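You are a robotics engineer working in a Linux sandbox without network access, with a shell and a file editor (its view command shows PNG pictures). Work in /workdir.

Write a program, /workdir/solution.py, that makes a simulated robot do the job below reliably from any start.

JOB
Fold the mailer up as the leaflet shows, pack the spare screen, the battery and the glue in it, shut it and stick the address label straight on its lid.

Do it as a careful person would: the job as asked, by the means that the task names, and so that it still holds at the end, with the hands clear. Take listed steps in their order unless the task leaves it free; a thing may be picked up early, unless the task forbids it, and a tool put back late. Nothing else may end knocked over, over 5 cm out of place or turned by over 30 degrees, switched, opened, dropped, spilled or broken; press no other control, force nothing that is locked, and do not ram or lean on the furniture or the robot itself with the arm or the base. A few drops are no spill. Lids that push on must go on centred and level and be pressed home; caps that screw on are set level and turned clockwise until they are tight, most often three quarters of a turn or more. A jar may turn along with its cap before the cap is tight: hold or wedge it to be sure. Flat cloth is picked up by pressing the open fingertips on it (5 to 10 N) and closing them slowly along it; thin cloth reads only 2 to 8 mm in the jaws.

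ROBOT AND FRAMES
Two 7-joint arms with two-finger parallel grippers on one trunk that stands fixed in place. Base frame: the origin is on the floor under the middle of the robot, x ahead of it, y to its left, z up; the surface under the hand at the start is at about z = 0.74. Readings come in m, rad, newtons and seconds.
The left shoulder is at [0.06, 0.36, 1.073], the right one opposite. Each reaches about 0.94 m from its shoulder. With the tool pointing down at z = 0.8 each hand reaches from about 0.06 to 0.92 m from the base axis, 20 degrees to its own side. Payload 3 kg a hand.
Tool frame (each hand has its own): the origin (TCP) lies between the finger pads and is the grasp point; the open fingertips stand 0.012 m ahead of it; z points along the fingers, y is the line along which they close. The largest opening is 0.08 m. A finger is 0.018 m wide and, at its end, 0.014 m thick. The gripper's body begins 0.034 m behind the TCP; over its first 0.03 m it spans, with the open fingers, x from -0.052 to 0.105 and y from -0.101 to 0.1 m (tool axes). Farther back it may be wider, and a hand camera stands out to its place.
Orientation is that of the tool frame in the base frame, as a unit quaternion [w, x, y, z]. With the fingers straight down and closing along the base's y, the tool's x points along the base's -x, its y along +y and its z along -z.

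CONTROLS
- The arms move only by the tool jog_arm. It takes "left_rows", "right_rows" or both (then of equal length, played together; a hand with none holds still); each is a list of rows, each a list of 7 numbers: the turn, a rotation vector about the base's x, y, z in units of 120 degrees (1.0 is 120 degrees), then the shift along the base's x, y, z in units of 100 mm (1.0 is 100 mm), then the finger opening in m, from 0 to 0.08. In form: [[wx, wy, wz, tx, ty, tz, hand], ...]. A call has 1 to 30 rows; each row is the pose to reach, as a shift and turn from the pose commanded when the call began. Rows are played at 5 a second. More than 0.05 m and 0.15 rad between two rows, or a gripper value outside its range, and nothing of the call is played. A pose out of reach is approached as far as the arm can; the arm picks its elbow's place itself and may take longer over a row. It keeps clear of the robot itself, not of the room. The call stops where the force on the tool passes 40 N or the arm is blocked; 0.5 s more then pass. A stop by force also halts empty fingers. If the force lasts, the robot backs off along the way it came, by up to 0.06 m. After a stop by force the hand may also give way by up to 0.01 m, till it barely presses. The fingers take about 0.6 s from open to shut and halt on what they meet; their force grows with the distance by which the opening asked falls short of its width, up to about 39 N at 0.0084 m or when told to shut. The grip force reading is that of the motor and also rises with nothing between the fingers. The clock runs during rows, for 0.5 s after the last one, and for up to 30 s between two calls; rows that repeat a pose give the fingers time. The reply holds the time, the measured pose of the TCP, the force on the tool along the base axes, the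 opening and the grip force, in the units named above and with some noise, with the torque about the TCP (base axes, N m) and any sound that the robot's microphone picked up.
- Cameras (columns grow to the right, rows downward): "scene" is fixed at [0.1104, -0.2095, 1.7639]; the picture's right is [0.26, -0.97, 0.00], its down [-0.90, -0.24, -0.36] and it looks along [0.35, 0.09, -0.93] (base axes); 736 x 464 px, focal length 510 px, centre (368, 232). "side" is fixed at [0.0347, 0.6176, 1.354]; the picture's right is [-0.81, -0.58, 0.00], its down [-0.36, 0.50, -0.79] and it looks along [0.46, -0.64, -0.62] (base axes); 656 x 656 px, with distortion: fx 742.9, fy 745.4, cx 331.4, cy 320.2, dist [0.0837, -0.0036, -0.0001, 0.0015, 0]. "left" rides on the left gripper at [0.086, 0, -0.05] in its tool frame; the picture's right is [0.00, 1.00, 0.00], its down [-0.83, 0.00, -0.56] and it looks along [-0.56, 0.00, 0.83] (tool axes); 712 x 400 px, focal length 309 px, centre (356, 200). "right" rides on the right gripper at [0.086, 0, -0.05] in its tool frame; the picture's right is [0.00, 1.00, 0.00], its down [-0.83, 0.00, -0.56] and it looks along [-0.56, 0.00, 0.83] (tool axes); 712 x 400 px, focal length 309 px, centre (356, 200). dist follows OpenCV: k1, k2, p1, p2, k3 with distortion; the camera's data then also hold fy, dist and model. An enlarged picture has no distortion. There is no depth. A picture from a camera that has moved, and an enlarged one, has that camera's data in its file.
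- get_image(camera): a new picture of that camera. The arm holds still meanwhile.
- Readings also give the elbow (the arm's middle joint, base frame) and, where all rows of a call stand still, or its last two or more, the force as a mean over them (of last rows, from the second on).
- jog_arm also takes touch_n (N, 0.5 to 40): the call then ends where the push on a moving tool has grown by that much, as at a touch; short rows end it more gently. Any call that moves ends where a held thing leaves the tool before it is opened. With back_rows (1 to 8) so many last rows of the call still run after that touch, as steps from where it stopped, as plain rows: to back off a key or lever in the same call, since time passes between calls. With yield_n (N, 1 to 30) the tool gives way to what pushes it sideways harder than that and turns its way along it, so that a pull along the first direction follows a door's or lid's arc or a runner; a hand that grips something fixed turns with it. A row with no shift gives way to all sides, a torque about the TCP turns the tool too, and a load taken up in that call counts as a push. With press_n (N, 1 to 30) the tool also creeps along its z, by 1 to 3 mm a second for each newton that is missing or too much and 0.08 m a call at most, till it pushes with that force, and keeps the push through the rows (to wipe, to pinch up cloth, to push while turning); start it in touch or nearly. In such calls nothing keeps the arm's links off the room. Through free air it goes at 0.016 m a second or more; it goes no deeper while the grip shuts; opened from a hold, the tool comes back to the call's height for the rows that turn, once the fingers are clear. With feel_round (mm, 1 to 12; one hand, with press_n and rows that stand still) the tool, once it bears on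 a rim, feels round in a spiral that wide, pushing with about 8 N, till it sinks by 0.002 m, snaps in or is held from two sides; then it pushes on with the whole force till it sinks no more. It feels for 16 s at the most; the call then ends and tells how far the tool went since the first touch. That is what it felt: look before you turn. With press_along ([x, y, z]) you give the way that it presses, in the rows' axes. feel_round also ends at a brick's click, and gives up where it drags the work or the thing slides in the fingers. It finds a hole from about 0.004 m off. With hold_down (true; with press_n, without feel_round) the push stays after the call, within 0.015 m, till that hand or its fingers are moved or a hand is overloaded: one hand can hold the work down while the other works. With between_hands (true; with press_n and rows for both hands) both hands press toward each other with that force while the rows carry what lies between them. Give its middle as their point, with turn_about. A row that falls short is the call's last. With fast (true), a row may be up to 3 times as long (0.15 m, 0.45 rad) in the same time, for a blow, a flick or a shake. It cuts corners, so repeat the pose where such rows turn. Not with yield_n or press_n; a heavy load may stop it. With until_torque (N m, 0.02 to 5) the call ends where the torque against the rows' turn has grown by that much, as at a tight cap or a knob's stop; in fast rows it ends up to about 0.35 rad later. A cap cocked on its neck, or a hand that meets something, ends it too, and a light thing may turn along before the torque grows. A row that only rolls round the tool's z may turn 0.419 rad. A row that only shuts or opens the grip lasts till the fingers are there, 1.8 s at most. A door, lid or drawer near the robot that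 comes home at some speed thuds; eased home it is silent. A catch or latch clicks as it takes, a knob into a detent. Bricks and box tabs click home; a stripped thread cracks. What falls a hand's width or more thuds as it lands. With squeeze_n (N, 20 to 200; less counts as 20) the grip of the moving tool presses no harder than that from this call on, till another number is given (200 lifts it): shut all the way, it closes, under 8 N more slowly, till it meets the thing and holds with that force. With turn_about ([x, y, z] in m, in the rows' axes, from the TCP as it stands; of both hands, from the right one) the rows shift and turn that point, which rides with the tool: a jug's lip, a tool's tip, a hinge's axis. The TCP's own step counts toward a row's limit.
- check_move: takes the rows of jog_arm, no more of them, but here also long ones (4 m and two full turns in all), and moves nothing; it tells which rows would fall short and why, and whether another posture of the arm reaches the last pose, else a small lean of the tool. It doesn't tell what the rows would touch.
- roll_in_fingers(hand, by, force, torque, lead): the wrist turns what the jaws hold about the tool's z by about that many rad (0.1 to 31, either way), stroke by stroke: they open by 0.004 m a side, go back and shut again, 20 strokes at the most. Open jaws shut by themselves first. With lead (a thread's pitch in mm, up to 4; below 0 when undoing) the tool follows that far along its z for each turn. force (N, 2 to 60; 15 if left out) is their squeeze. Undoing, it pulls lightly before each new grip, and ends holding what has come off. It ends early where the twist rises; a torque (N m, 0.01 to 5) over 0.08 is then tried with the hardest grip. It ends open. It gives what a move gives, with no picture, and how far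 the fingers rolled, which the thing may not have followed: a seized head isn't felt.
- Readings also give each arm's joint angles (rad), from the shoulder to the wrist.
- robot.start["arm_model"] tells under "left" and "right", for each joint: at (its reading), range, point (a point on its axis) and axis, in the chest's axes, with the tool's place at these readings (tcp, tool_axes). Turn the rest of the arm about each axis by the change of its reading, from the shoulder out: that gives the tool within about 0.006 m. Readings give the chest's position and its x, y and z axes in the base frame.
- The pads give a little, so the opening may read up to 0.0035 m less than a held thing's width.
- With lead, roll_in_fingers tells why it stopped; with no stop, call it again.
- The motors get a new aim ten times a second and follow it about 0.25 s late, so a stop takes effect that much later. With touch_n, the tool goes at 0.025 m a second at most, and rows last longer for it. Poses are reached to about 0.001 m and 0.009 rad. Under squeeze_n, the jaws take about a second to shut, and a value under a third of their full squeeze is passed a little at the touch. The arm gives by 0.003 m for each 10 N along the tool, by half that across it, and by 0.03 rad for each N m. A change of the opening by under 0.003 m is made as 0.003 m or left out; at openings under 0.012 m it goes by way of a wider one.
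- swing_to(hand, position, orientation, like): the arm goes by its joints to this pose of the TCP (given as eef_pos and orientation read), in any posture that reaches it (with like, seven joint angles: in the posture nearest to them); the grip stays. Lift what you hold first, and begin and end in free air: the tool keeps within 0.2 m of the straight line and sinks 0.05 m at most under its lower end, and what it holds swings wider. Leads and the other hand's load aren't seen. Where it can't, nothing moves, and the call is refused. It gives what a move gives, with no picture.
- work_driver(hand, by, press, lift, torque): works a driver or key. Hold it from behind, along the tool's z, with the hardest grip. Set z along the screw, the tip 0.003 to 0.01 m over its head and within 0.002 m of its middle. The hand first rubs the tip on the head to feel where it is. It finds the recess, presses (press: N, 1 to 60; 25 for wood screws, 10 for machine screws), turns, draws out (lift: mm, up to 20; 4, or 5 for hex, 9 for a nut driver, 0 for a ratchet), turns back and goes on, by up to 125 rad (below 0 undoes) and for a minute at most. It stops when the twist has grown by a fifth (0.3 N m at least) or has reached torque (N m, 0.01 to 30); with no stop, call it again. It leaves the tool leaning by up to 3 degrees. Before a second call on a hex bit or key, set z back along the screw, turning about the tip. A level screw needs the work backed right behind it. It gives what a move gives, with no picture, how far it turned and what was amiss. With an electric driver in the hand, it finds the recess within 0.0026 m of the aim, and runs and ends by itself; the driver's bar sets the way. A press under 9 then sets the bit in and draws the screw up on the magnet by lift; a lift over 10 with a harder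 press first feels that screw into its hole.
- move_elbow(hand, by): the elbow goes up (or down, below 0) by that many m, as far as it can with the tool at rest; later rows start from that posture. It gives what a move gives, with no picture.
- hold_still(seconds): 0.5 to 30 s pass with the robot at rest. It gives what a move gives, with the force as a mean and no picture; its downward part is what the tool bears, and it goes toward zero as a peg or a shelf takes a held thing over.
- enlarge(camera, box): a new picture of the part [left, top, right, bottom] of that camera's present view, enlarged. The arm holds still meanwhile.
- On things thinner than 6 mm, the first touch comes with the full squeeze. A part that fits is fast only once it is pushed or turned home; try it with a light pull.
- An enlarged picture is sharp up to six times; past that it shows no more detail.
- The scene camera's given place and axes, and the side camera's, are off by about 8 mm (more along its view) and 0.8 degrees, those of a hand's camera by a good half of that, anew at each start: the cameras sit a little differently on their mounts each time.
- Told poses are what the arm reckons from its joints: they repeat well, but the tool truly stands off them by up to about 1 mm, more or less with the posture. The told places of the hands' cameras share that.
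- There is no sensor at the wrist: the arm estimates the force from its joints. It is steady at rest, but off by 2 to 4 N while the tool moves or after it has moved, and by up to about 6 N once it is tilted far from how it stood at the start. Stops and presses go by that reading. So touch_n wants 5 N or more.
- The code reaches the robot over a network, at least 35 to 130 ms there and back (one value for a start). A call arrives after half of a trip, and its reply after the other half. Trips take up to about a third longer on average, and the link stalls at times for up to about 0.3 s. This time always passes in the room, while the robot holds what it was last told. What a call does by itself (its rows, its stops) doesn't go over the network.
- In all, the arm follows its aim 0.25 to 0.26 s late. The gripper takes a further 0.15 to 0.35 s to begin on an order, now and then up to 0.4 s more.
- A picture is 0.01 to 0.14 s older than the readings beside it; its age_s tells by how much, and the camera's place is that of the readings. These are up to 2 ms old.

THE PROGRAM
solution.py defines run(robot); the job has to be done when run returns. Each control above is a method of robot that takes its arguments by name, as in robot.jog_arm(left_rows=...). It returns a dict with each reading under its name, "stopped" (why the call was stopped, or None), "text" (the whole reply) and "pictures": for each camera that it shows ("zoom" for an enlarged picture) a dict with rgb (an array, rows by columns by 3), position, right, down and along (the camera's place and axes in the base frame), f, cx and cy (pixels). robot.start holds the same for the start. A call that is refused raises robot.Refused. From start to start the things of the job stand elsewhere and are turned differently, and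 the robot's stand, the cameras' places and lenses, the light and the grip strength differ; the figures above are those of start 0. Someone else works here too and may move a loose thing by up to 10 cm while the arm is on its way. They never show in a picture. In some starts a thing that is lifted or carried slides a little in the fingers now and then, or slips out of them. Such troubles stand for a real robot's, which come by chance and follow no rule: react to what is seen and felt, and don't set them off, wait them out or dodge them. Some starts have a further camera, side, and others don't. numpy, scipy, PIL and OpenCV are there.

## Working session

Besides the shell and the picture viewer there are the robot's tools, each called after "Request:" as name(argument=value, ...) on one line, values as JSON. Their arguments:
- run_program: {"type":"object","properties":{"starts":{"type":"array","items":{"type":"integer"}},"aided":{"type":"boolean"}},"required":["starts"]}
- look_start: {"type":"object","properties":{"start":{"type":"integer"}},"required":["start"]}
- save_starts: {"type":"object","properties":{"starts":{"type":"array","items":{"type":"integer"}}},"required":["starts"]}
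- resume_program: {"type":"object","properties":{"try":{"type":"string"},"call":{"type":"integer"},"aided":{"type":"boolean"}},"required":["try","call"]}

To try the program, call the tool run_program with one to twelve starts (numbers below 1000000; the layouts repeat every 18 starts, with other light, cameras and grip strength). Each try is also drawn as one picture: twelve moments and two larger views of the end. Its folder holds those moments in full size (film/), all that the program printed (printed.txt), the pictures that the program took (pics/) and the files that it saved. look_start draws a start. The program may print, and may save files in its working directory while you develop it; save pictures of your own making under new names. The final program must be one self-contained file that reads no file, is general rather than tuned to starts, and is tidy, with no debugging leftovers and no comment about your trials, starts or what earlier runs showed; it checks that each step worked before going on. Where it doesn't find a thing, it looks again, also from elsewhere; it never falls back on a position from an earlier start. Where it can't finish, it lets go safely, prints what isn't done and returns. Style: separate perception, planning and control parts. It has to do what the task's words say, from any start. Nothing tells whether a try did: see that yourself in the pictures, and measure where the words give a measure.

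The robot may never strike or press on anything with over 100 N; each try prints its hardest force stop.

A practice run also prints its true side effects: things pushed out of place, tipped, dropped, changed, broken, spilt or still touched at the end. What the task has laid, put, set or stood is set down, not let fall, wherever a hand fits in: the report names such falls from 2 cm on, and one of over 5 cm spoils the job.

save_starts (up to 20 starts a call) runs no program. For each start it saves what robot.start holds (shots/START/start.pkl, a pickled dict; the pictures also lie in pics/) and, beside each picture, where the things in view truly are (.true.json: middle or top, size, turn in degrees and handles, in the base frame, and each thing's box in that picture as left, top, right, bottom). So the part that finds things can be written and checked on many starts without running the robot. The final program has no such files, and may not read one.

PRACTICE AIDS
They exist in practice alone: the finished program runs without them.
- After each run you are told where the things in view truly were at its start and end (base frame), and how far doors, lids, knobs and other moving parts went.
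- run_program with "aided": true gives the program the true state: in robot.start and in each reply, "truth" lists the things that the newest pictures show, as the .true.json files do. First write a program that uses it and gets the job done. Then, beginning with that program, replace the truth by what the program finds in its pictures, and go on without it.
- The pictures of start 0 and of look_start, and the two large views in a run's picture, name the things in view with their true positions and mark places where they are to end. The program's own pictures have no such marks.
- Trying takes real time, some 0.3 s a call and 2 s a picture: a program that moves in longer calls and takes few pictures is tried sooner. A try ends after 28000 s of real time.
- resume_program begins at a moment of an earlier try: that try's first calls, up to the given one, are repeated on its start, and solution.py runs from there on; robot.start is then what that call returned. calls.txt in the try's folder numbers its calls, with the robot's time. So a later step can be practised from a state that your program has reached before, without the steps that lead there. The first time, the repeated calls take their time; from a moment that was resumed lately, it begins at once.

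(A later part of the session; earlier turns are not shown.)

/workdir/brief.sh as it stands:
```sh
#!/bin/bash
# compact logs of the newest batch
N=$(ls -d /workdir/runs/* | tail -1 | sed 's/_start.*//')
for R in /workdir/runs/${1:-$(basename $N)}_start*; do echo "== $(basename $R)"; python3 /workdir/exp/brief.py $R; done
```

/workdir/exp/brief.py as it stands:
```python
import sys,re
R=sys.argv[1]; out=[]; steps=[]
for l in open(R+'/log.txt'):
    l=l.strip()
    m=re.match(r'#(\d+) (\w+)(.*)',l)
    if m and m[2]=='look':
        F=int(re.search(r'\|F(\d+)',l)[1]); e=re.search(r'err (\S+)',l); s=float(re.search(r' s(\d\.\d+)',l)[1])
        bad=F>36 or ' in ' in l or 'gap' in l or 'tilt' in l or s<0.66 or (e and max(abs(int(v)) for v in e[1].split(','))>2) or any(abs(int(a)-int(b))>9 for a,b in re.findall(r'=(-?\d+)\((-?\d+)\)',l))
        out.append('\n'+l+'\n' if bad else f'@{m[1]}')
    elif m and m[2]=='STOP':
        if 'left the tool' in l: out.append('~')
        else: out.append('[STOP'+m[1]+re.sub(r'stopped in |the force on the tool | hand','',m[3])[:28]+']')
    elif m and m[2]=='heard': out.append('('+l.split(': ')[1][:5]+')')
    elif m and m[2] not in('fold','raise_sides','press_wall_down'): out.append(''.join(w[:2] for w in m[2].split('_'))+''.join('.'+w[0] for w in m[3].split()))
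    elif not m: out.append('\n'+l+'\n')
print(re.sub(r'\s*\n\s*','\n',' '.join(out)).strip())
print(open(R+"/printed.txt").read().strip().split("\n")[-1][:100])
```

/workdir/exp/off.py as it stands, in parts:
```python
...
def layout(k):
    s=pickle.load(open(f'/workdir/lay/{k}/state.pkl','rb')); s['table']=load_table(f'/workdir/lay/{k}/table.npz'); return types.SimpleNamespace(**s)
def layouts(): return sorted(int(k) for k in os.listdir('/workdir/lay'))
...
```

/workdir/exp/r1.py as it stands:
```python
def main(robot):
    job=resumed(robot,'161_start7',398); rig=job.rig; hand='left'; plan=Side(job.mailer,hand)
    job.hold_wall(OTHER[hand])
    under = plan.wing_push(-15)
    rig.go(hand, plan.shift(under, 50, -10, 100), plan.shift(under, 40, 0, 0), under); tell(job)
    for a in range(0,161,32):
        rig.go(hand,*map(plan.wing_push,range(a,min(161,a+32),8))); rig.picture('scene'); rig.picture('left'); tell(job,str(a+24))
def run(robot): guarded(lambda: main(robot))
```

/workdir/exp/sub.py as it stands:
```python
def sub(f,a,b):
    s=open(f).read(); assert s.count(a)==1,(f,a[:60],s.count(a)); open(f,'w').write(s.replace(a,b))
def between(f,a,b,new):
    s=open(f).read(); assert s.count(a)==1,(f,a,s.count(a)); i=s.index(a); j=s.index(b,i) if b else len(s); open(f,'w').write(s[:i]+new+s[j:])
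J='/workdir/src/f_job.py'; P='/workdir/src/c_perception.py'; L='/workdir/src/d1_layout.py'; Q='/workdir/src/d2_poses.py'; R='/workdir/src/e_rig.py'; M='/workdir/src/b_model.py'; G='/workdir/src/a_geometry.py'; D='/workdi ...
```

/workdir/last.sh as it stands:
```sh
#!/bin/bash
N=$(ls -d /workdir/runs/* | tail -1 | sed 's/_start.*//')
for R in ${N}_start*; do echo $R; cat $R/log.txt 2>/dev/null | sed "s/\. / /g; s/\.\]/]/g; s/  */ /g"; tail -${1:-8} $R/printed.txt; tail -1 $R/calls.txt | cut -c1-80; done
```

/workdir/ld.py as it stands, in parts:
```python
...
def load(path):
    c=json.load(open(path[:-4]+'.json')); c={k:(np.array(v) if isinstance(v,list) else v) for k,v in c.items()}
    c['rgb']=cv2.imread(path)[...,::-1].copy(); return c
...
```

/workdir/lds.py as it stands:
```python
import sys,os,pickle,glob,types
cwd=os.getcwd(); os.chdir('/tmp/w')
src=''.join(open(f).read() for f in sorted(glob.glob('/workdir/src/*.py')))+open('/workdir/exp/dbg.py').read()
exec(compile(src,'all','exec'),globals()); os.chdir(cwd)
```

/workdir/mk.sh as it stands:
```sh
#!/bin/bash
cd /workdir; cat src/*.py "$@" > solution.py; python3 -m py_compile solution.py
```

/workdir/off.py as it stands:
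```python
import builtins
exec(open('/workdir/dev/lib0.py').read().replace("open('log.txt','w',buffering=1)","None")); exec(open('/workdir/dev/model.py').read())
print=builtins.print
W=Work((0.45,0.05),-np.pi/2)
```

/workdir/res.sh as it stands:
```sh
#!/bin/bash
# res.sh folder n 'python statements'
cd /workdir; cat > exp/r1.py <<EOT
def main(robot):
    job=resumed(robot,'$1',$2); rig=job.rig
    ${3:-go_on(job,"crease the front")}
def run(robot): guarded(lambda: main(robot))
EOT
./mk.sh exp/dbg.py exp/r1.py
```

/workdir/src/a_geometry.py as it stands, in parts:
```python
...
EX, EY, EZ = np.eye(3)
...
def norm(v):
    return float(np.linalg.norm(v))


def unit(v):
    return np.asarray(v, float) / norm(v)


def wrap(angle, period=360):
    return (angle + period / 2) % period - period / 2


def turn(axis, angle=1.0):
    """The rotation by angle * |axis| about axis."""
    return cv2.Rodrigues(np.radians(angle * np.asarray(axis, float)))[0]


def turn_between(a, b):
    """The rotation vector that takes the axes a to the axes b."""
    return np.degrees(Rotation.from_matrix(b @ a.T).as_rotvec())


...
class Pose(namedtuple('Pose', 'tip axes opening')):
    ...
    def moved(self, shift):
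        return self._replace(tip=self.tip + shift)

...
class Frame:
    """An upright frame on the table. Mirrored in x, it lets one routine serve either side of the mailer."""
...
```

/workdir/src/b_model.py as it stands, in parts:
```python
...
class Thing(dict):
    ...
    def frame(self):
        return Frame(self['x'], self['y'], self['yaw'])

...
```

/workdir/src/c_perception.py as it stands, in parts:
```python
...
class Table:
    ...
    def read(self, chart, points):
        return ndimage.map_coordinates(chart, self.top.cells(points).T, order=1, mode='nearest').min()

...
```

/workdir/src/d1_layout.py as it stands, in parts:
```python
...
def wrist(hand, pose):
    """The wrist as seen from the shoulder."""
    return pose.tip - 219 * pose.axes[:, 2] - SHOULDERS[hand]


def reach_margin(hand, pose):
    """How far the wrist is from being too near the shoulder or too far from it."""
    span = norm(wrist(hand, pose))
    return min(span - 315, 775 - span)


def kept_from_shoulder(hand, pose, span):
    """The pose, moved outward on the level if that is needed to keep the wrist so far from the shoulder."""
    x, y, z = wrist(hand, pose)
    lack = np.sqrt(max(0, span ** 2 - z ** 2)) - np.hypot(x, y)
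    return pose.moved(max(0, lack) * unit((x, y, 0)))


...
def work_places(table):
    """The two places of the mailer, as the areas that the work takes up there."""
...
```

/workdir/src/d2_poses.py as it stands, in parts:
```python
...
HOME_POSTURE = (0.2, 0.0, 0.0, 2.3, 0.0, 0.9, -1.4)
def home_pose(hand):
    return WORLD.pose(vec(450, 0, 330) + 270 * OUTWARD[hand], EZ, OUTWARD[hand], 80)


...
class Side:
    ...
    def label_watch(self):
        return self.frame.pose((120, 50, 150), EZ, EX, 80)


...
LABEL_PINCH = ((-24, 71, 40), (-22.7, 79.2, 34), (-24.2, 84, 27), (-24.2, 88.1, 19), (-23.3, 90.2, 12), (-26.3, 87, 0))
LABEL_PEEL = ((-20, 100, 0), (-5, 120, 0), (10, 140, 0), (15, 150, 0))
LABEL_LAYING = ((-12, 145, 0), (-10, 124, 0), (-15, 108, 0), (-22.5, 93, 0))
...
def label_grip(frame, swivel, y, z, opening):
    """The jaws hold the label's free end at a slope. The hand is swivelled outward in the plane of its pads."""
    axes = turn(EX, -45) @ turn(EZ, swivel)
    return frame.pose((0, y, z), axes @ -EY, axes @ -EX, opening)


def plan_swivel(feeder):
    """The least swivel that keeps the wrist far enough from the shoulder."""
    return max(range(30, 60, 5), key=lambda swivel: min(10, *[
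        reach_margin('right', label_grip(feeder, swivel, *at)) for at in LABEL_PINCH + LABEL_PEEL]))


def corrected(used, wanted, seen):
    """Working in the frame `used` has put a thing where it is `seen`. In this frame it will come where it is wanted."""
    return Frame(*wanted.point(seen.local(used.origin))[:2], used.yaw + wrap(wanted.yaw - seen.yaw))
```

```bash
cd /workdir; ./brief.sh
```

```text
== 169_start28
survey [ 0.  1. -0.] [-1.  0. -0.] [-2.  1.  0.] [2. 2. 0.] [-0. -1. -1.] places (490, 20, 16) (470, 150, 10)
seas.b sedo.b seas.g sedo.g seas.s.s sedo.s.s @68 cabyco @93 cabyco @114 cabyco @148 crfr @164 crtu @180 foba @200 fofr @219 cabytu @238 fobaea.l @258 fofrea.l @274 fobaea.r @294 fofrea.r @310 stfr @327 stba @343 crli @363 losi prliho.r (click)
rim 87/93
prliho.l ~ (click)
rim 90/89
@425 fotu @445 fowi.l
#463 look 483,155,-89 s0.94 err 1,0,0 LID=-66(-64) Lwing=98(95) Rbe=96(89) |F17 in 0.00,0.00,0.00
fowi.r
#480 look 483,155,-89 s0.93 err 1,0,0 LID=-66(-64) Rbe=96(89) Rwing=96(93) |F22 in 0.00,0.00,0.00
pa.s.s
#506 look 484,156,-89 s0.75 err 1,-0,-0 Rbe=96(89) |F2 in 0.68,0.00,0.08
pa.b
#532 look 483,156,-89 s0.76 err 1,-0,0 Rbe=96(89) |F2 in 0.18,0.57,0.08
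pa.g
#558 look 483,156,-89 s0.76 err 1,-0,0 Rbe=96(89) |F2 in 0.14,0.13,0.77
shli @581 stla pela
laid [0. 3.] 1.2
@628
laid [-1.  2.] 0.8
The mailer is folded, packed, shut and labelled.
== 169_start33
survey [ 1.  0. -0.] [ 5.  6. -0.] [3. 0. 0.] [ 3.  2. -0.] [ 0. -2. -1.] places (630, 60, 11) (500, 60, 23)
seas.g sedo.g seas.b sedo.b @51 cabyco @68 cabyco @98 crfr @114 crtu @130 foba @150 fofr @169 cabytu @185 fobaea.l @205 fofrea.l @221 fobaea.r @241 fofrea.r @257 stfr @271 stba @287 crli @307 losi prliho.r ~ ~ (click)
rim 87/92
prliho.l ~ (click)
rim 89/90
@371 fotu @391 fowi.l ~
#410 look 506,65,-90 s0.93 err 2,1,0 LID=-64(-64) Lwing=98(95) Rfe=95(89) |F18 in 0.00,0.00,0.00
fowi.r
#427 look 506,63,-90 s0.92 err 1,0,-0 LID=-64(-64) Rfe=95(89) Rwing=96(93) |F21 in 0.00,0.00,0.00
pa.s.s
#453 look 507,63,-91 s0.76 err 1,0,0 Rfe=95(89) |F3 in 0.65,0.00,0.10
pa.b
#479 look 508,63,-91 s0.76 err 2,0,0 Rfe=95(89) |F3 in 0.15,0.59,0.08
pa.g ~ (thud) wi
#502 look 507,63,-91 s0.76 err 1,0,0 Rfe=95(89) |F3 in 0.15,0.59,0.09
pa.g
located #506 glue moved 267 err [ 1.  2. -0.]
#532 look 508,63,-91 s0.77 err 2,0,0 Rfe=95(89) |F3 in 0.12,0.13,0.79
shli @555 stla pela
laid [2. 1.] 1.3
@602
laid [-0.  1.] 1.0
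The mailer is folded, packed, shut and labelled.
== 169_start34
survey [1. 2. 0.] [2. 3. 0.] [-4.  2.  1.] [-1.  6.  1.] [ 2.  2. -0.] places (590, 20, 3) (460, 20, 20)
seas.b
located #13 battery moved 2 err [-4.  3.  1.]
sedo.b
located #24 battery moved 0 err [-5. -1. -0.]
seas.s.s
located #30 spare screen moved 2 err [-5. -2.  0.]
sedo.s.s seas.g sedo.g @68 cabyco @87 cabyco @125 cabyco @142 crfr @158 crtu @174 crtu @190 foba @210 fofr @229 cabytu @245 fobaea.l
#265 look 460,21,-90 s0.95 err 1,3,0 B=76 Lfe=-30(-30) Lbe=94(83) |F21 lim(0.14, 'lq5#254')
fofrea.l
#281 look 460,21,-90 s0.95 err -0,4,0 F=81(81) Lfe=87(86) Lbe=94(83) |F22
fobaea.r
#301 look 460,21,-90 s0.94 err 0,3,1 B=78(76) Lbe=94(83) Rfe=-24(-27) Rbe=97(89) |F24 lim(0.11, 'rq5#288')
fofrea.r
#317 look 461,20,-90 s0.95 err -0,2,0 F=79(78) Lbe=93(83) Rfe=93(93) Rbe=98(89) |F23 lim(0.13, 'rq5#304')
stfr
#331 look 461,21,-90 s0.94 err 0,2,0 F=94(91) Lbe=93(83) Rbe=98(89) |F24
stba
#347 look 461,20,-90 s0.94 err 0,2,0 B=88(88) LID=4(3) Lbe=93(83) Rbe=98(89) |F22
crli
#367 look 462,23,-90 s0.94 err -0,3,0 Low=-2 Liw=29(28) Lbe=93(83) Row=-1(0) Riw=26(28) Rbe=99(89) |F20
losi prliho.r (click)
rim 88/92
prliho.l (click)
rim 89/90
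#434 look 465,26,-89 s0.90 err 1,2,1 F=91 B=89 LID=3(3) Low=90(90) Ltop=90(89) Liw=90(90) Row=91(90) Rtop=90(87) Riw=90(92) Rbe=99(89) |F31
fotu
#454 look 465,30,-89 s0.94 err 1,3,0 LID=-67(-63) T=60(61) Rbe=99(89) |F24
fowi.l
#472 look 466,34,-88 s0.92 err 1,3,1 LID=-50(-46) Lwing=36(37) Rbe=99(89) |F24
fotu
#492 look 467,39,-87 s0.93 err 2,3,1 LID=-65(-60) T=63(61) Rbe=99(89) |F19
fowi.l
#510 look 466,44,-87 s0.92 err 1,4,0 LID=-64(-61) Lwing=103(100) Rbe=99(89) |F19 in 0.00,0.00,0.00
fowi.r
#527 look 467,46,-86 s0.92 err 1,3,0 LID=-64(-61) Rbe=99(89) Rwing=96(94) |F25 in 0.00,0.00,0.00
cabytu
#543 look 459,18,-89 s0.91 err 1,2,1 Rbe=99(89) |F3 in 0.00,0.00,0.00
pa.s.s
located #547 spare screen moved 1 err [-4. -0.  0.]
located #549 spare screen moved 1 err [-4. -0.  0.]
#569 look 459,19,-89 s0.77 err 1,3,1 Rbe=99(89) |F3 in 0.65,0.00,0.08
pa.b
located #573 battery moved 0 err [-5. -1. -0.]
located #575 battery moved 0 err [-5. -0.  0.]
#595 look 457,18,-89 s0.77 err 0,2,1 Rbe=99(89) |F5 in 0.16,0.58,0.07
pa.g
#621 look 458,19,-89 s0.77 err 1,3,1 Rbe=99(89) |F4 in 0.13,0.11,0.78
shli [STOP632 row 4 (left): passed its li] wi
#644 look 448,23,-87 s0.93 err -0,2,0 LID=82(81) T=96(97) Rbe=99(89) |F28
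stla pela
laid [4. 2.] 0.1
#668 ['right hand out of reach, approached as far as the arm can: row 16 (row 16: joint 2, 5 at its end (1 is at the shoulder); short by 0.006 m and 0.017 rad)']
laid [1. 1.] -0.5
#673 ['right hand out of reach, approached as far as the arm can: row 9 (row 9: joint 2, 5 at its end (1 is at the shoulder); short by 0.004 m and 0.017 rad)']
wi
#685 look 455,35,-86 s0.72 err 1,4,1 LID=83(92) T=96(88) Rbe=99(89) |F24 gap(16, 'hand/hand#670') lim(-0.01, 'rq5#668')
laid [ 0. -1.] -0.6
The mailer is folded, packed, shut and labelled.
== 169_start35
survey [ 1.  0. -0.] [-0.  1.  0.] [-0.  1. -0.] [ 0.  1. -0.] [ 2. -1. -0.] places (590, -30, 33) (470, 20, 127)
seas.b
located #13 battery moved 1 err [-4.  0. -0.]
[STOP15 row 5 (left): changed by as] [STOP23 row 5 (left): changed by as] [STOP31 row 5 (left): changed by as] [STOP39 row 5 (left): changed by as] [STOP47 row 5 (left): changed by as] [STOP55 row 5 (left): changed by as] wi seas.b [STOP65 row 5 (left): changed by as] [STOP73 row 5 (left): changed by as] [STOP81 row 5 (left): changed by as] [STOP89 row 5 (left): changed by as] [STOP97 row 5 (left): changed by as] [STOP105 row 5 (left): changed by as] wi seas.b [STOP115 row 5 (left): changed by as] [STOP123 row 5 (left): changed by as] [STOP131 row 5 (left): changed by as] [STOP139 row 5 (left): changed by as] [STOP147 row 5 (left): changed by as] [STOP155 row 5 (left): changed by as] wi seas.b [STOP165 row 5 (left): changed by as] [STOP173 row 5 (left): changed by as] [STOP181 row 5 (left): changed by as] [STOP189 row 5 (left): changed by as] [STOP197 row 5 (left): changed by as] [STOP205 row 5 (left): changed by as] wi seas.b [STOP215 row 5 (left): changed by as] [STOP223 row 5 (left): changed by as] [STOP231 row 5 (left): changed by as] [STOP239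 row 5 (left): changed by as] [STOP247 row 5 (left): changed by as] [STOP255 row 5 (left): changed by as] wi seas.b [STOP265 row 5 (left): changed by as] [STOP273 row 5 (left): changed by as] [STOP281 row 5 (left): changed by as] [STOP289 row 5 (left): changed by as]
located #295 battery moved 1 err [-4.  0. -1.]
[STOP297 row 5 (left): changed by as] [STOP305 row 5 (left): changed by as] wi seas.b [STOP315 row 5 (left): changed by as] [STOP323 row 5 (left): changed by as] [STOP331 row 5 (left): changed by as] [STOP339 row 5 (left): changed by as] [STOP347 row 5 (left): changed by as] [STOP355 row 5 (left): changed by as] wi seas.b [STOP365 row 5 (left): changed by as] [STOP373 row 5 (left): changed by as] [STOP381 row 5 (left): changed by as] [STOP389 row 5 (left): changed by as] [STOP397 row 5 (left): changed by as] [STOP405 row 5 (left): changed by as] wi wi
#409 ['right hand out of reach, approached as far as the arm can: row 3 (row 3: the arm is stretched; short by 0.015 m and 0.0 rad)']
Not done: crease the front wall, crease the tuck flap, stand the back wall up, stand the front wall 
```

```bash
cd /workdir; ls exp; grep -l "def ik\|def fk" *.py exp/*.py; sed -n '621,686p' runs/169_start34/calls.txt | awk '{printf "%s:%s:%s ",$1,$2,substr($4,1,3)}'; ls runs/169_start34/film
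```

```text
bench.py
brief.py
c.py
colours.py
dbg.py
dbg0.py
items.py
off.py
plans.py
r1.py
reach.py
slide.py
sub.py
survey.py
surveys.py
t0.py
t1.py
t2.py
621:1283.0:jog 622:1285.7:jog 623:1287.5:jog 624:1291.0:jog 625:1297.6:jog 626:1299.5:jog 627:1301.8:jog 628:1317.3:hol 629:1319.2:jog 630:1320.6:jog 631:1323.4:jog 632:1324.9:jog 633:1328.2:jog 634:1331.0:jog 635:1333.2:jog 636:1334.7:swi 637:1336.7:swi 638:1339.4:jog 639:1339.5:get 640:1339.5:get 641:1342.5:jog 642:1342.5:get 643:1342.5:get 644:1344.9:jog 645:1348.4:jog 646:1348.5:get 647:1348.5:get 648:1352.4:jog 649:1352.5:get 650:1354.0:jog 651:1356.6:swi 652:1357.9:swi 653:1366.6:jog 654:1367.6:jog 655:1369.0:jog 656:1370.0:jog 657:1370.9:jog 658:1372.3:jog 659:1376.1:jog 660:1378.8:jog 661:1378.8:get 662:1382.2:jog 663:1386.0:jog 664:1386.0:get 665:1387.8:jog 666:1387.8:get 667:1388.6:jog 668:1392.4:jog 669:1392.4:get 670:1396.8:jog 671:1398.4:jog 672:1399.9:jog 673:1402.2:jog 674:1406.6:jog 675:1409.1:jog 676:1411.2:jog 677:1414.0:swi 678:1417.9:swi 679:1419.6:jog 680:1419.7:get 681:1419.7:get 682:1422.7:jog 683:1422.7:get 684:1422.8:get 685:1425.0:jog 00_0s.png
01_48s.png
02_86s.png
03_142s.png
04_224s.png
05_316s.png
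06_495s.png
07_650s.png
08_803s.png
09_1007s.png
10_1181s.png
11_1425s.png
```

View /workdir/runs/169_start34/film.png

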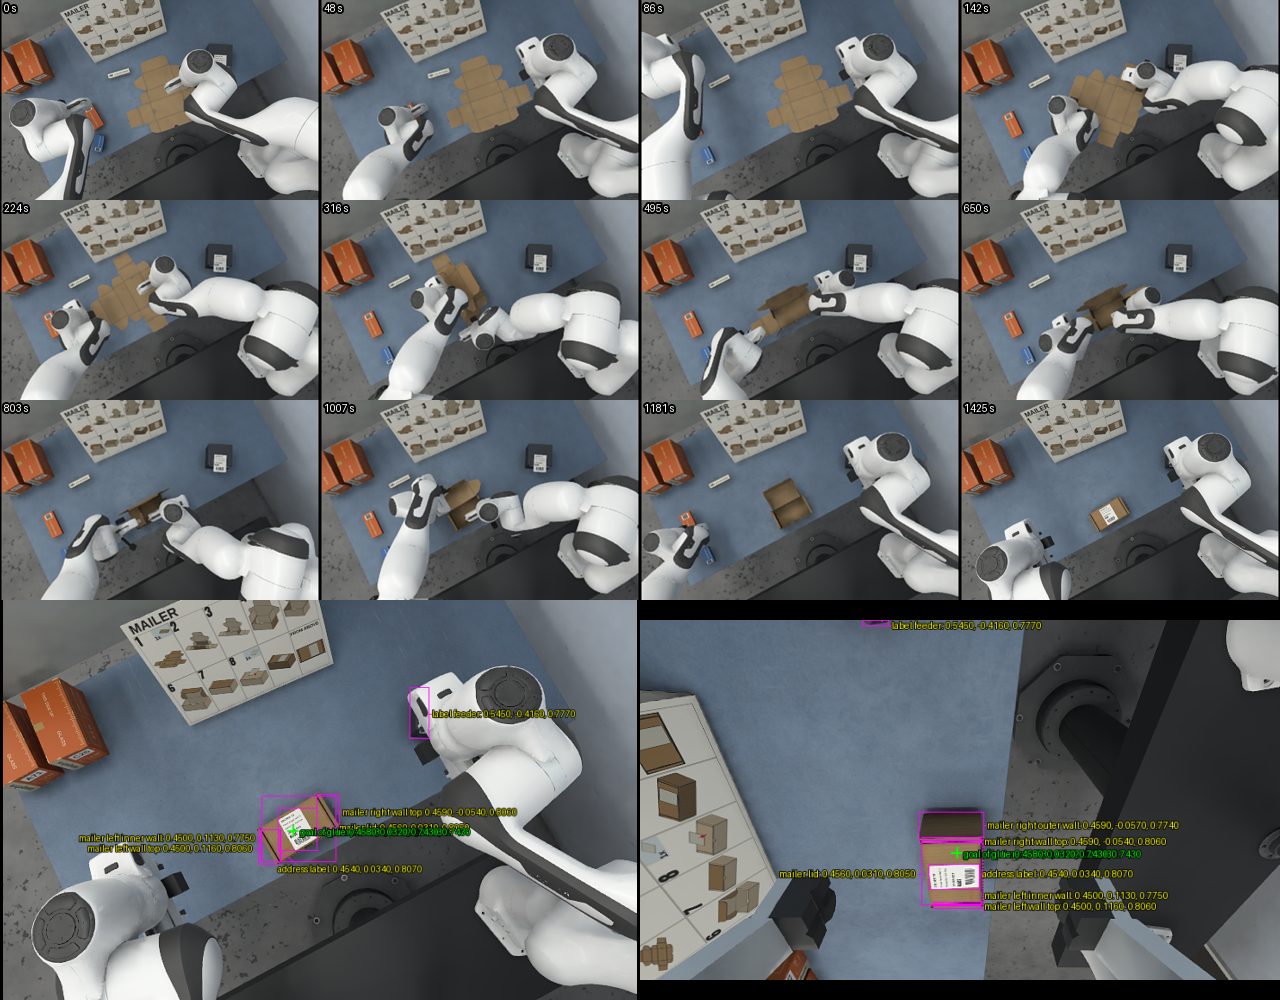

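```bash
cd /workdir; cat > exp/ik.py <<'EOT'
exec(open('/workdir/exp/off.py').read())
from scipy.optimize import least_squares
ARM=pickle.load(open('/workdir/shots/0/start.pkl','rb'))['arm_model']
def fk(h,q):
    m=ARM[h]; R=np.eye(3); t=np.zeros(3); P=[]
    for p,a,d in zip(np.array(m['point']),np.array(m['axis']),np.array(q)-m['at']):
        P.append(R@p+t); Rj=turn(a,np.degrees(d)); t=t+R@(p-Rj@p); R=R@Rj
    A=R@np.array(m['tool_axes']).T; tcp=(R@np.array(m['tcp'])+t+(0,0,1.073-0.74))*1000
    return tcp+12*A[:,2],A,(P[3]+(0,0,1.073-0.74))*1000
def ik(h,pose,q0,w=0.3):
    lo,hi=np.array(ARM[h]['range']).T
    def f(q):
        t,A,_=fk(h,q); return np.r_[t-pose.tip,turn_between(A,pose.axes)*3,w*(q-q0)]
    r=least_squares(f,np.clip(q0,lo+1e-3,hi-1e-3),bounds=(lo,hi),max_nfev=60); return r.x,norm(r.fun[:6]),np.minimum(r.x-lo,hi-r.x).min()
if __name__=='__main__':
    np.set_printoptions(precision=2,suppress=True); print(np.array(ARM['right']['range']).T); rng=np.random.default_rng(0); lo,hi=np.array(ARM['right']['range']).T
    print('home',ik('right',home_pose('right'),np.array(HOME_POSTURE)))
    for name,pose in (('lay30',label_grip(Frame(460,20,-90),30,-22.5,93,0)),('lay55',label_grip(Frame(460,20,-90),55,-22.5,93,0)),('pinch',label_grip(Frame(511,-395,-121),30,-26,87,0)),('pinch10',label_grip(Frame(389,-336,-65),50,-26,87,0))):
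        S=[]
        for _ in range(40):
            q_,e,m=ik('right',pose,rng.uniform(lo,hi),0.02)
            if e<0.5: S.append((round(m,2),q_,fk('right',q_)[2]))
        print(name)
        for m,q_,el in sorted(S,key=lambda s:-s[0])[:6]: print('  ',m,q_,el.round())
    print([(k,plan_swivel(layout(k).label.frame)) for k in layouts()],plan_swivel(Frame(511,-395,-121)))
EOT
python3 exp/ik.py; ./res.sh 169_start34 644 'qtraced(job,"right"); job.stick_label()'
```

```text
[[-2.86 -1.73 -2.86  0.1  -2.86 -0.58 -3.65]
 [ 2.86  1.73  2.86  3.04  2.86  3.12  2.08]]
home (array([ 0.21, -0.46,  0.02,  2.51,  0.01,  1.09, -1.35]), 0.0002445219310343086, np.float64(0.5261939959710054))
lay30
   0.17 [-0.69 -1.53  1.92  2.48  2.7   0.77  0.82] [-134.  -98.  317.]
   0.16 [-0.55  0.88  1.16  2.47 -2.7   0.75 -2.21] [ 325. -433.  510.]
   0.16 [-0.7  -1.5   1.92  2.47  2.7   0.76  0.79] [-131.  -95.  326.]
   0.15 [-0.45  0.73  1.1   2.45 -2.72  0.68 -2.05] [ 307. -397.  543.]
   0.15 [-0.73  1.27  1.24  2.51 -2.71  0.92 -2.6 ] [ 342. -509.  401.]
   0.15 [-0.75  1.32  1.24  2.52 -2.71  0.94 -2.64] [ 342. -516.  387.]
lay55
   0.24 [ 0.1   0.41  0.55  2.47  2.62  0.78 -0.92] [ 246. -299.  595.]
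   0.24 [ 0.11  0.41  0.53  2.47  2.62  0.78 -0.91] [ 244. -297.  595.]
   0.23 [ 0.59  0.34  0.09  2.49  2.63  0.87 -0.75] [ 209. -252.  603.]
   0.22 [ 0.91  0.35 -0.21  2.51  2.64  0.92 -0.66] [ 186. -225.  603.]
   0.21 [-0.34  0.63  0.93  2.44  2.65  0.64 -1.21] [ 294. -374.  560.]
   0.2 [ 1.35  0.41 -0.61  2.52  2.66  0.99 -0.52] [ 148. -186.  595.]
pinch
   0.11 [-1.91 -0.38  1.96  2.76  2.76  0.76 -0.58] [ 181. -247.  615.]
   0.11 [-1.7  -0.64  1.87  2.79  2.75  0.87 -0.3 ] [ 165. -163.  571.]
   0.11 [ 1.52  0.79 -1.28  2.8   2.76  0.93 -0.15] [ 152. -123.  538.]
   0.11 [-1.7  -0.65  1.87  2.79  2.75  0.87 -0.29] [ 165. -162.  571.]
   0.11 [-1.91 -0.38  1.96  2.76  2.76  0.76 -0.58] [ 180. -246.  615.]
   0.1 [ 1.17  0.33 -1.14  2.76  2.76  0.74 -0.63] [ 182. -264.  620.]
pinch10
   0.36 [ 0.96  1.04 -1.31  2.68  1.57  2.08 -0.89] [ 288. -175.  476.]
   0.35 [-2.11 -1.31  1.79  2.68  1.7   2.34 -0.87] [ 288. -135.  396.]
   0.35 [ 0.84  0.74 -1.23  2.68  1.44  1.8  -0.87] [ 274. -238.  548.]
   0.35 [ 1.02  1.28 -1.34  2.68  1.68  2.31 -0.88] [ 289. -139.  406.]
   0.35 [ 0.76  0.6  -1.16  2.69  1.38  1.67 -0.85] [ 262. -273.  574.]
   0.34 [ 0.62  0.46 -1.04  2.7   1.31  1.53 -0.83] [ 246. -315.  597.]
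[(0, 30), (1, 30), (2, 30), (3, 30), (4, 30), (5, 30), (6, 30), (7, 30), (8, 55), (9, 30), (10, 40), (11, 30), (12, 30), (13, 30), (14, 30)] 55
```

Request:
resume_program(try="169_start34", call=644, aided=true)

```text
start 34: the program ran to its end; ended at 1393 s after 25 calls; force stops 1, the hardest at 42 N; side effects: order label is still touched; picture: runs/170_start34/film.png
truly, at the start (base frame, m): mailer middle [0.447, -0.078, 0.741], turned -98.0 degrees; spare screen middle [0.583, 0.297, 0.748], turned 4.0 degrees; mailer inside top [0.451, -0.078, 0.743], turned -98.0 degrees; battery middle [0.446, 0.33, 0.748], turned 143.0 degrees; glue middle [0.721, 0.075, 0.749], turned 79.0 degrees; address label middle [0.511, -0.395, 0.815], turned -121.0 degrees; mailer right back ear middle [0.511, -0.194, 0.741], turned to 0.0 degrees (shut 90.0, open 0.0); mailer right outer wall middle [0.43, -0.197, 0.741], turned to -0.0 degrees (shut 90.0, open 0.0); mailer right wall top middle [0.424, -0.233, 0.741], turned to -0.0 degrees (shut 90.0, open 0.0); mailer back wall middle [0.528, -0.089, 0.741], turned to -0.0 degrees (shut 90.0, open 0.0); mailer right lid wing middle [0.592, -0.201, 0.741], turned to 0.0 degrees (shut 90.0, open 0.0); mailer right inner wall middle [0.419, -0.267, 0.741], turned to -0.0 degrees (shut 90.0, open 0.0); mailer lid middle [0.607, -0.101, 0.741], turned to -0.0 degrees (shut 90.0, open 0.0); mailer right front ear middle [0.353, -0.171, 0.741], turned to -0.0 degrees (shut 90.0, open 0.0); mailer front wall middle [0.367, -0.066, 0.741], turned to -0.0 degrees (shut 90.0, open 0.0); mailer tuck flap middle [0.682, -0.112, 0.741], turned to -0.0 degrees (shut 90.0, open 0.0)
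truly, at the end (base frame, m): mailer middle [0.448, 0.02, 0.741], turned -88.0 degrees; spare screen middle [0.449, 0.021, 0.751], turned -88.0 degrees; mailer inside top [0.452, 0.021, 0.743], turned -88.0 degrees; battery middle [0.452, 0.019, 0.767], turned 92.0 degrees; glue middle [0.452, 0.017, 0.784], turned 93.0 degrees; address label middle [0.457, 0.022, 0.832], turned -88.0 degrees; mailer lid middle [0.45, 0.021, 0.814], turned to 81.1 degrees (shut 90.0, open 0.0); mailer tuck flap middle [0.403, 0.018, 0.792], turned to 97.1 degrees (shut 90.0, open 0.0); mailer front wall middle [0.399, 0.018, 0.774], turned to 89.5 degrees (shut 90.0, open 0.0); mailer right wall top middle [0.452, -0.065, 0.806], turned to 91.7 degrees (shut 90.0, open 0.0); mailer right lid wing middle [0.45, -0.055, 0.79], turned to 94.1 degrees (shut 90.0, open 0.0); mailer left lid wing middle [0.444, 0.093, 0.791], turned to 99.9 degrees (shut 90.0, open 0.0); mailer left wall top middle [0.444, 0.106, 0.806], turned to 90.9 degrees (shut 90.0, open 0.0); mailer back wall middle [0.497, 0.023, 0.774], turned to 89.9 degrees (shut 90.0, open 0.0); mailer right inner wall middle [0.452, -0.061, 0.775], turned to 87.6 degrees (shut 90.0, open 0.0); mailer right front ear middle [0.424, -0.066, 0.773], turned to 89.4 degrees (shut 90.0, open 0.0)
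truly, parts that move: mailer right back ear turns from 90 (shut) to 0 (open) degrees: 0 at the start, -34.2 to 152.1 on the way, 89.4 at the end; mailer right outer wall turns from 90 (shut) to 0 (open) degrees: -0 at the start, -0.1 to 90.4 on the way, 89.6 at the end; mailer right wall top turns from 90 (shut) to 0 (open) degrees: -0 at the start, -1.3 to 94.9 on the way, 91.7 at the end; mailer back wall turns from 90 (shut) to 0 (open) degrees: -0 at the start, -0 to 149.7 on the way, 89.9 at the end; mailer right lid wing turns from 90 (shut) to 0 (open) degrees: 0 at the start, 0 to 159.8 on the way, 94.1 at the end; mailer right inner wall turns from 90 (shut) to 0 (open) degrees: -0 at the start, -0 to 140.4 on the way, 87.6 at the end; mailer lid turns from 90 (shut) to 0 (open) degrees: -0 at the start, -102.4 to 82.8 on the way, 81.1 at the end; mailer right front ear turns from 90 (shut) to 0 (open) degrees: -0 at the start, -49.2 to 157.8 on the way, 89.4 at the end
```

```bash
cd /workdir; ./last.sh 2
```

```text
/workdir/runs/170_start34
#645 stick_label
#645 peel_label
#646 r[318 -86 450]q[-12 -63 21 229 13 165 4]
#649 r[507 36 230]q[ 2 -11 -28 245 -4 80 -180]
#651 r[507 36 280]q[ 2 -20 -27 239 -7 94 -178]
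#654 r[408 20 71]q[ 122 -155 -218 240 -288 0 -318]
#655 r[409 21 79]q[ 122 -153 -216 242 -286 1 -317]
#656 r[408 20 84]q[ 122 -152 -215 243 -286 1 -317]
#657 r[408 20 88]q[ 122 -151 -214 244 -285 1 -316]
#658 r[408 21 90]q[ 122 -150 -214 244 -284 1 -316]
#659 r[407 18 87]q[ 121 -151 -215 244 -285 1 -316]
#660 r[430 52 150]q[ 128 -135 -199 240 -270 -5 -308]
#661
#663 r[ -0 -12 145]q[ 219 -161 -192 240 -278 37 -300]
#664 r[ -0 -22 93]q[ 218 -172 -202 236 -286 36 -309]
laid [2 2] 2.0
#666 r[ 1 -10 124]q[ 220 -164 -196 236 -283 35 -300]
#668 r[ -1 -14 145]q[ 218 -162 -192 242 -281 42 -297]
 #669 ['right hand out of reach, approached as far as the arm can: row 13 (row 13: joint 2, 5 at its end (1 is at the shoulder); short by 0.005 m and 0.017 rad)']
#669 r[ -2 -24 93]q[ 217 -173 -200 238 -287 42 -305]
TROUBLE a move was cut short: out of reach
669 1392.8 s jog_arm
```

```bash
cd /workdir; python3 - <<'EOT'
exec(open('/workdir/exp/off.py').read())
for k,F in ((15,'169_start33'),(16,'169_start34'),(17,'169_start35')):
    st=pickle.load(open(f'/workdir/runs/{F}/state7.pkl','rb')); os.makedirs(f'/workdir/lay/{k}',exist_ok=True)
    os.system(f'cp /workdir/runs/{F}/table.npz /workdir/lay/{k}/'); pickle.dump(dict(mailer=st['mailer'],items=st['items'],label=st['label']),open(f'/workdir/lay/{k}/state.pkl','wb'))
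EOT
cat > /tmp/t10.py <<'EOT'
exec(open('/workdir/exp/ik.py').read().split("if __name__")[0])
lo,hi=np.array(ARM['right']['range']).T
SEEDS={'+':(0.3,0.3,0.2,2.4,2.2,0.8,-0.9),'-':(0.3,0.3,0.4,2.4,-2.2,0.8,-2.0),'n':(0.3,0.2,0.2,2.3,0,-0.3,1.0)}
def best(pose):
    out=[]
    for n,s in SEEDS.items():
        def f(q):
            t,A,el=fk('right',q); return np.r_[t-pose.tip,turn_between(A,pose.axes)*3,3*np.maximum(0,0.5-np.minimum(q-lo,hi-q)),0.3*(q-s)[:3],0.02*max(0,520-el[2])]
        r=least_squares(f,s,max_nfev=40); q=r.x
        if norm(r.fun[:6])<1: out.append((np.minimum(q-lo,hi-q).min(),n,q))
    return max(out,key=lambda o:o[0]) if out else (-1,'x',None)
SW=(-15,0,15,30,45,55)
print('     ',SW)
for at in ((430,10),(470,20),(500,60),(470,150)):
    print('lay',at,*['%5.2f%s'%best(label_grip(Frame(*at,-90),s,-22.5,93,0))[:2] for s in SW])
for k in layouts():
    f=layout(k).label.frame
    print(k,f.origin[:2],round(wrap(f.yaw)),*['%5.2f%s(%d)'%(*best(p)[:2],norm(wrist('right',p))) for s in SW for p in [label_grip(f,s,-24,80,0)]])
EOT
python3 /tmp/t10.py
```

```text
      (-15, 0, 15, 30, 45, 55)
lay (430, 10)  0.70-  0.60-  0.57-  0.15- -0.03+  0.20+
lay (470, 20)  0.79-  0.69-  0.57-  0.13-  0.05+  0.26+
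lay (500, 60)  0.96-  0.85-  0.66-  0.22-  0.07+  0.25+
lay (470, 150)  1.01-  1.04-  0.88-  0.38- -0.09+  0.05+
0 [ 556. -477.] -72  0.19+(349)  0.54+(380)  0.58+(426)  0.69+(479)  0.86+(535)  1.00+(571)
1 [ 505. -502.] -71  0.31+(316)  0.43+(354)  0.49+(404)  0.62+(460)  0.80+(516)  0.94+(552)
2 [ 551. -398.] -56  0.36+(343)  0.51+(381)  0.57+(431)  0.70+(487)  0.89+(543)  1.03+(579)
3 [ 526. -466.] -95  0.24-(317)  0.25+(316)  0.43+(338)  0.45+(377)  0.54+(427)  0.64+(463)
4 [ 502. -437.] -60  0.34+(304)  0.39+(345)  0.45+(397)  0.59+(453)  0.77+(509)  0.91+(545)
5 [ 581. -385.] -112  0.57-(404)  0.42-(369)  0.15+(353)  0.32+(360)  0.51+(387)  0.54+(414)
6 [ 648. -429.] -108  0.78-(455)  0.41-(429)  0.31+(424)  0.57+(438)  0.75+(470)  0.80+(498)
7 [ 620. -392.] -88  0.37-(398)  0.19+(395)  0.58+(412)  0.68+(447)  0.76+(493)  0.85+(527)
8 [ 400. -448.] -104  0.06-(212) -0.21-(197)  0.06+(213)  0.08+(251)  0.16+(303)  0.26+(340)
9 [ 609. -381.] -84  0.31-(385)  0.30+(385)  0.64+(406)  0.66+(444)  0.75+(492)  0.85+(526)
10 [ 393. -340.] -65 -0.18+(183)  0.04+(203)  0.06+(246)  0.15+(300)  0.29+(357)  0.41+(394)
11 [ 610. -404.] -68  0.17+(385)  0.64+(410)  0.68+(452)  0.78+(502)  0.94+(557)  1.05+(593)
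12 [ 615. -415.] -87  0.32-(392)  0.34+(394)  0.67+(417)  0.69+(455)  0.79+(503)  0.89+(538)
13 [ 506. -361.] -73  0.10-(282)  0.30+(297)  0.36+(332)  0.41+(380)  0.54+(435)  0.66+(472)
14 [ 589. -329.] -82  0.35-(369)  0.26+(364)  0.51+(381)  0.59+(416)  0.66+(462)  0.75+(497)
15 [ 588. -317.] -113  0.63-(436)  0.61-(393)  0.25-(366)  0.15+(360)  0.43+(376)  0.52+(397)
16 [ 513. -393.] -121  0.41-(365)  0.39-(321)  0.12-(294)  0.08+(290)  0.30+(310)  0.32+(335)
17 [ 724. -405.] -76  0.36-(493)  0.64+(506)  1.01+(537)  1.08+(580)  1.00+(630)  0.90+(665)
```

```bash
cd /workdir; cat > /tmp/t11.py <<'EOT'
exec(open('/workdir/exp/off.py').read())
def off(p):
    x,y,_=wrist('right',p); return np.degrees(np.arcsin(unit((-y,x,0))@p.axes[:,2]))
SW=(-15,-7,0,7,15,22,30,45,55,60)
print('     ',SW)
for at in ((430,10),(470,20),(500,60),(470,150)):
    print('lay',at,*['%4d'%off(label_grip(Frame(*at,-90),s,-22.5,93,0)) for s in SW])
for k in layouts():
    f=layout(k).label.frame
    print('%2d'%k,*['%4d(%d)'%(off(p),norm(wrist('right',p))) for s in SW for p in [label_grip(f,s,-24,80,0)]])
EOT
python3 /tmp/t11.py
```

```text
      (-15, -7, 0, 7, 15, 22, 30, 45, 55, 60)
lay (430, 10)  -46  -43  -38  -33  -26  -18   -9   10   24   31
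lay (470, 20)  -46  -42  -37  -31  -23  -15   -6   13   26   33
lay (500, 60)  -46  -41  -36  -30  -23  -15   -6   12   24   31
lay (470, 150)  -46  -43  -40  -35  -28  -22  -14    2   14   20
 0   12(349)   22(363)   30(380)   37(400)   43(426)   48(450)   52(479)   55(535)   54(571)   53(589)
 1   19(316)   28(334)   35(354)   41(376)   45(404)   49(430)   51(460)   51(516)   49(552)   47(569)
 2   20(343)   29(361)   35(381)   41(403)   45(431)   49(457)   51(487)   51(543)   49(579)   47(596)
 3  -14(317)   -2(313)    8(316)   18(324)   29(338)   38(355)   46(377)   59(427)   65(463)   66(481)
 4   22(304)   31(324)   37(345)   42(368)   46(397)   48(423)   50(453)   49(509)   46(545)   45(562)
 5  -37(404)  -28(383)  -19(369)  -10(359)    1(353)   11(354)   22(360)   43(387)   56(414)   62(430)
 6  -30(455)  -20(439)  -11(429)   -2(424)    8(424)   18(428)   28(438)   48(470)   59(498)   65(514)
 7  -15(398)   -4(394)    5(395)   14(400)   25(412)   34(426)   43(447)   58(493)   66(527)   68(545)
 8  -26(212)  -12(201)    0(197)   13(201)   27(213)   37(228)   47(251)   59(303)   63(340)   64(359)
 9  -13(385)   -1(382)    8(385)   17(393)   28(406)   36(422)   45(444)   59(492)   65(526)   67(544)
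10    2(183)   17(190)   28(203)   37(221)   44(246)   48(270)   51(300)   53(357)   52(394)   51(413)
11    7(385)   17(396)   25(410)   33(428)   41(452)   46(474)   52(502)   57(557)   58(593)   57(611)
12  -11(392)    0(391)    9(394)   18(402)   29(417)   37(433)   46(455)   59(503)   65(538)   67(556)
13   -2(282)    9(287)   19(297)   28(311)   38(332)   45(353)   51(380)   58(435)   59(472)   59(490)
14  -16(369)   -5(364)    4(364)   14(370)   25(381)   34(395)   43(416)   58(462)   66(497)   68(515)
15  -42(436)  -34(412)  -27(393)  -19(378)   -8(366)    0(360)   12(360)   33(376)   46(397)   53(411)
16  -43(365)  -36(340)  -28(321)  -19(306)   -8(294)    1(289)   13(290)   36(310)   51(335)   57(350)
17   -2(493)    7(498)   16(506)   24(519)   33(537)   41(556)   48(580)   59(630)   64(665)   65(683)
```

```bash
cd /workdir; python3 - <<'EOT'
exec(open('/workdir/exp/sub.py').read())
between(Q,"def plan_swivel(feeder):","def corrected(",'''def off_plane(pose):
    """The angle by which the right hand points out of the upright plane through its shoulder and its wrist."""
    x, y, _ = wrist('right', pose)
    return np.degrees(np.arcsin(unit((-y, x, 0)) @ pose.axes[:, 2]))


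def leaning_posture(pose):
    """For the right hand to point away from the robot, its forearm has to be rolled one way or the other."""
    return (0.2, 0.3, 0.2, 2.4, 2.0, 0.9, -0.7) if off_plane(pose) > 0 else (0.3, 0.3, 0.4, 2.4, -2.0, 0.8, -2.2)


def plan_swivel(feeder, mailer):
    """A swivel that keeps the wrist away from the shoulder, and the forearm's roll away from its ends."""
    def cost(swivel):
        ways = ([label_grip(feeder, swivel, *at) for at in LABEL_PINCH], [label_grip(mailer, swivel, *at) for at in LABEL_LAYING])
        return abs(swivel) / 20 + sum(max(max(0, 10 - reach_margin('right', pose)) + max(0, 28 - abs(off_plane(pose)))
                                          for pose in way) for way in ways)

    return min(range(-15, 56, 5), key=cost)


''')
sub(Q,"self.frame.pose((120, 50, 150), EZ, EX, 80)","self.frame.pose((135, 85, 160), EZ, EX, 80)")
EOT
cat > /tmp/t12.py <<'EOT'
exec(open('/workdir/exp/ik.py').read().split("if __name__")[0])
np.set_printoptions(precision=1,suppress=True)
for k in layouts():
    Lk=layout(k); f=Lk.label.frame; m=work_places(Lk.table)[1].frame; s=plan_swivel(f,m); o=''
    p=label_grip(f,s,*LABEL_PINCH[0]); before=p.moved(-35*p.axes[:,2])
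    for P in ([kept_from_shoulder('right',before.moved(120*EZ),335),before,p,label_grip(f,s,*LABEL_PINCH[-1]),label_grip(f,s,*LABEL_PEEL[-1])],[kept_from_shoulder('right',label_grip(m,s,-12,220,0),335)]+[label_grip(m,s,*at) for at in LABEL_LAYING]+[label_grip(m,s,-50,93,0)]):
        q_=np.array(leaning_posture(P[2])); M_=[]
        for p in P: q_,e,mg=ik('right',p,q_); M_.append(mg if e<1 else -1)
        o+=f' {q_} min{min(M_):.2f}@{int(np.argmin(M_))}'
    print(k,s,o)
EOT
python3 /tmp/t12.py
```

```text
0 0  [-0.1  0.1 -0.1  2.5  2.   0.4 -0.8] min0.37@0 [ 0.4  0.3  0.5  2.4 -1.8  0.7 -2.2] min0.64@0
1 0  [-0.3  0.  -0.1  2.6  1.9  0.5 -0.8] min0.28@0 [ 0.4  0.3  0.5  2.4 -1.8  0.7 -2.2] min0.64@0
2 0  [-0.1  0.1 -0.   2.5  1.8  0.5 -0.8] min0.34@0 [ 0.4  0.5  0.5  2.2 -1.7  0.8 -2.3] min0.79@5
3 55  [-0.4  0.3 -0.1  2.4  1.4  1.2 -0.4] min0.55@0 [ 0.4  0.3  0.3  2.5  2.7  0.8 -0.8] min0.20@5
4 0  [-0.2  0.  -0.   2.6  1.8  0.5 -0.9] min0.26@0 [ 0.5  0.4  0.5  2.4 -1.8  0.8 -2.2] min0.64@0
5 -10  [-0.4  0.2  0.4  2.4 -1.9  0.5 -2.5] min0.40@0 [ 0.5  0.4  0.5  2.3 -1.6  0.9 -2.4] min0.70@5
6 -15  [-0.1  0.3  0.   2.2 -1.8  0.4 -2.7] min0.61@0 [ 0.5  0.4  0.5  2.3 -1.5  1.  -2.4] min0.74@5
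7 55  [-0.2  0.4 -0.2  2.1  1.4  1.2 -0.3] min0.76@0 [ 0.4  0.3  0.3  2.5  2.7  0.8 -0.8] min0.20@5
8 55  [-0.5  0.  -0.3  2.8  1.4  1.2 -0.5] min0.22@0 [ 0.4  0.3  0.3  2.6  2.7  0.9 -0.9] min0.13@5
9 55  [-0.2  0.4 -0.2  2.1  1.4  1.3 -0.3] min0.77@0 [ 0.4  0.3  0.3  2.5  2.7  0.8 -0.8] min0.20@5
10 55  [-0.3  0.1 -0.2  2.6  1.1  1.3 -0.5] min0.36@0 [ 1.3  0.5 -0.4  2.2  2.9  0.8 -0.6] min-1.00@5
11 5  [ 0.1  0.2 -0.1  2.3  1.8  0.4 -0.6] min0.50@0 [ 0.4  0.3  0.5  2.4 -1.9  0.7 -2.2] min0.62@0
12 55  [-0.2  0.5 -0.2  2.1  1.4  1.3 -0.3] min0.81@0 [ 0.4  0.3  0.3  2.6  2.7  0.9 -0.8] min0.18@5
13 15  [-0.1  0.   0.   2.6  1.9  0.5 -0.6] min0.27@0 [ 0.4  0.5  0.5  2.2 -2.1  0.6 -2.1] min0.77@4
14 55  [-0.1  0.4 -0.1  2.2  1.4  1.2 -0.3] min0.66@0 [ 0.4  0.4  0.3  2.5  2.7  0.8 -0.9] min0.14@5
15 -5  [ 0.   0.2  0.1  2.4 -1.8  0.5 -2.5] min0.44@0 [ 0.4  0.5  0.5  2.2 -1.6  0.9 -2.4] min0.82@5
16 -5  [-0.   0.  -0.   2.6 -1.9  0.5 -2.3] min0.29@0 [ 0.5  0.4  0.5  2.4 -1.6  0.8 -2.3] min0.64@0
17 10  [ 0.   0.5 -0.1  2.   1.7  0.4 -0.3] min0.84@0 [ 0.4  0.3  0.5  2.4 -2.1  0.6 -2. ] min0.62@5
```

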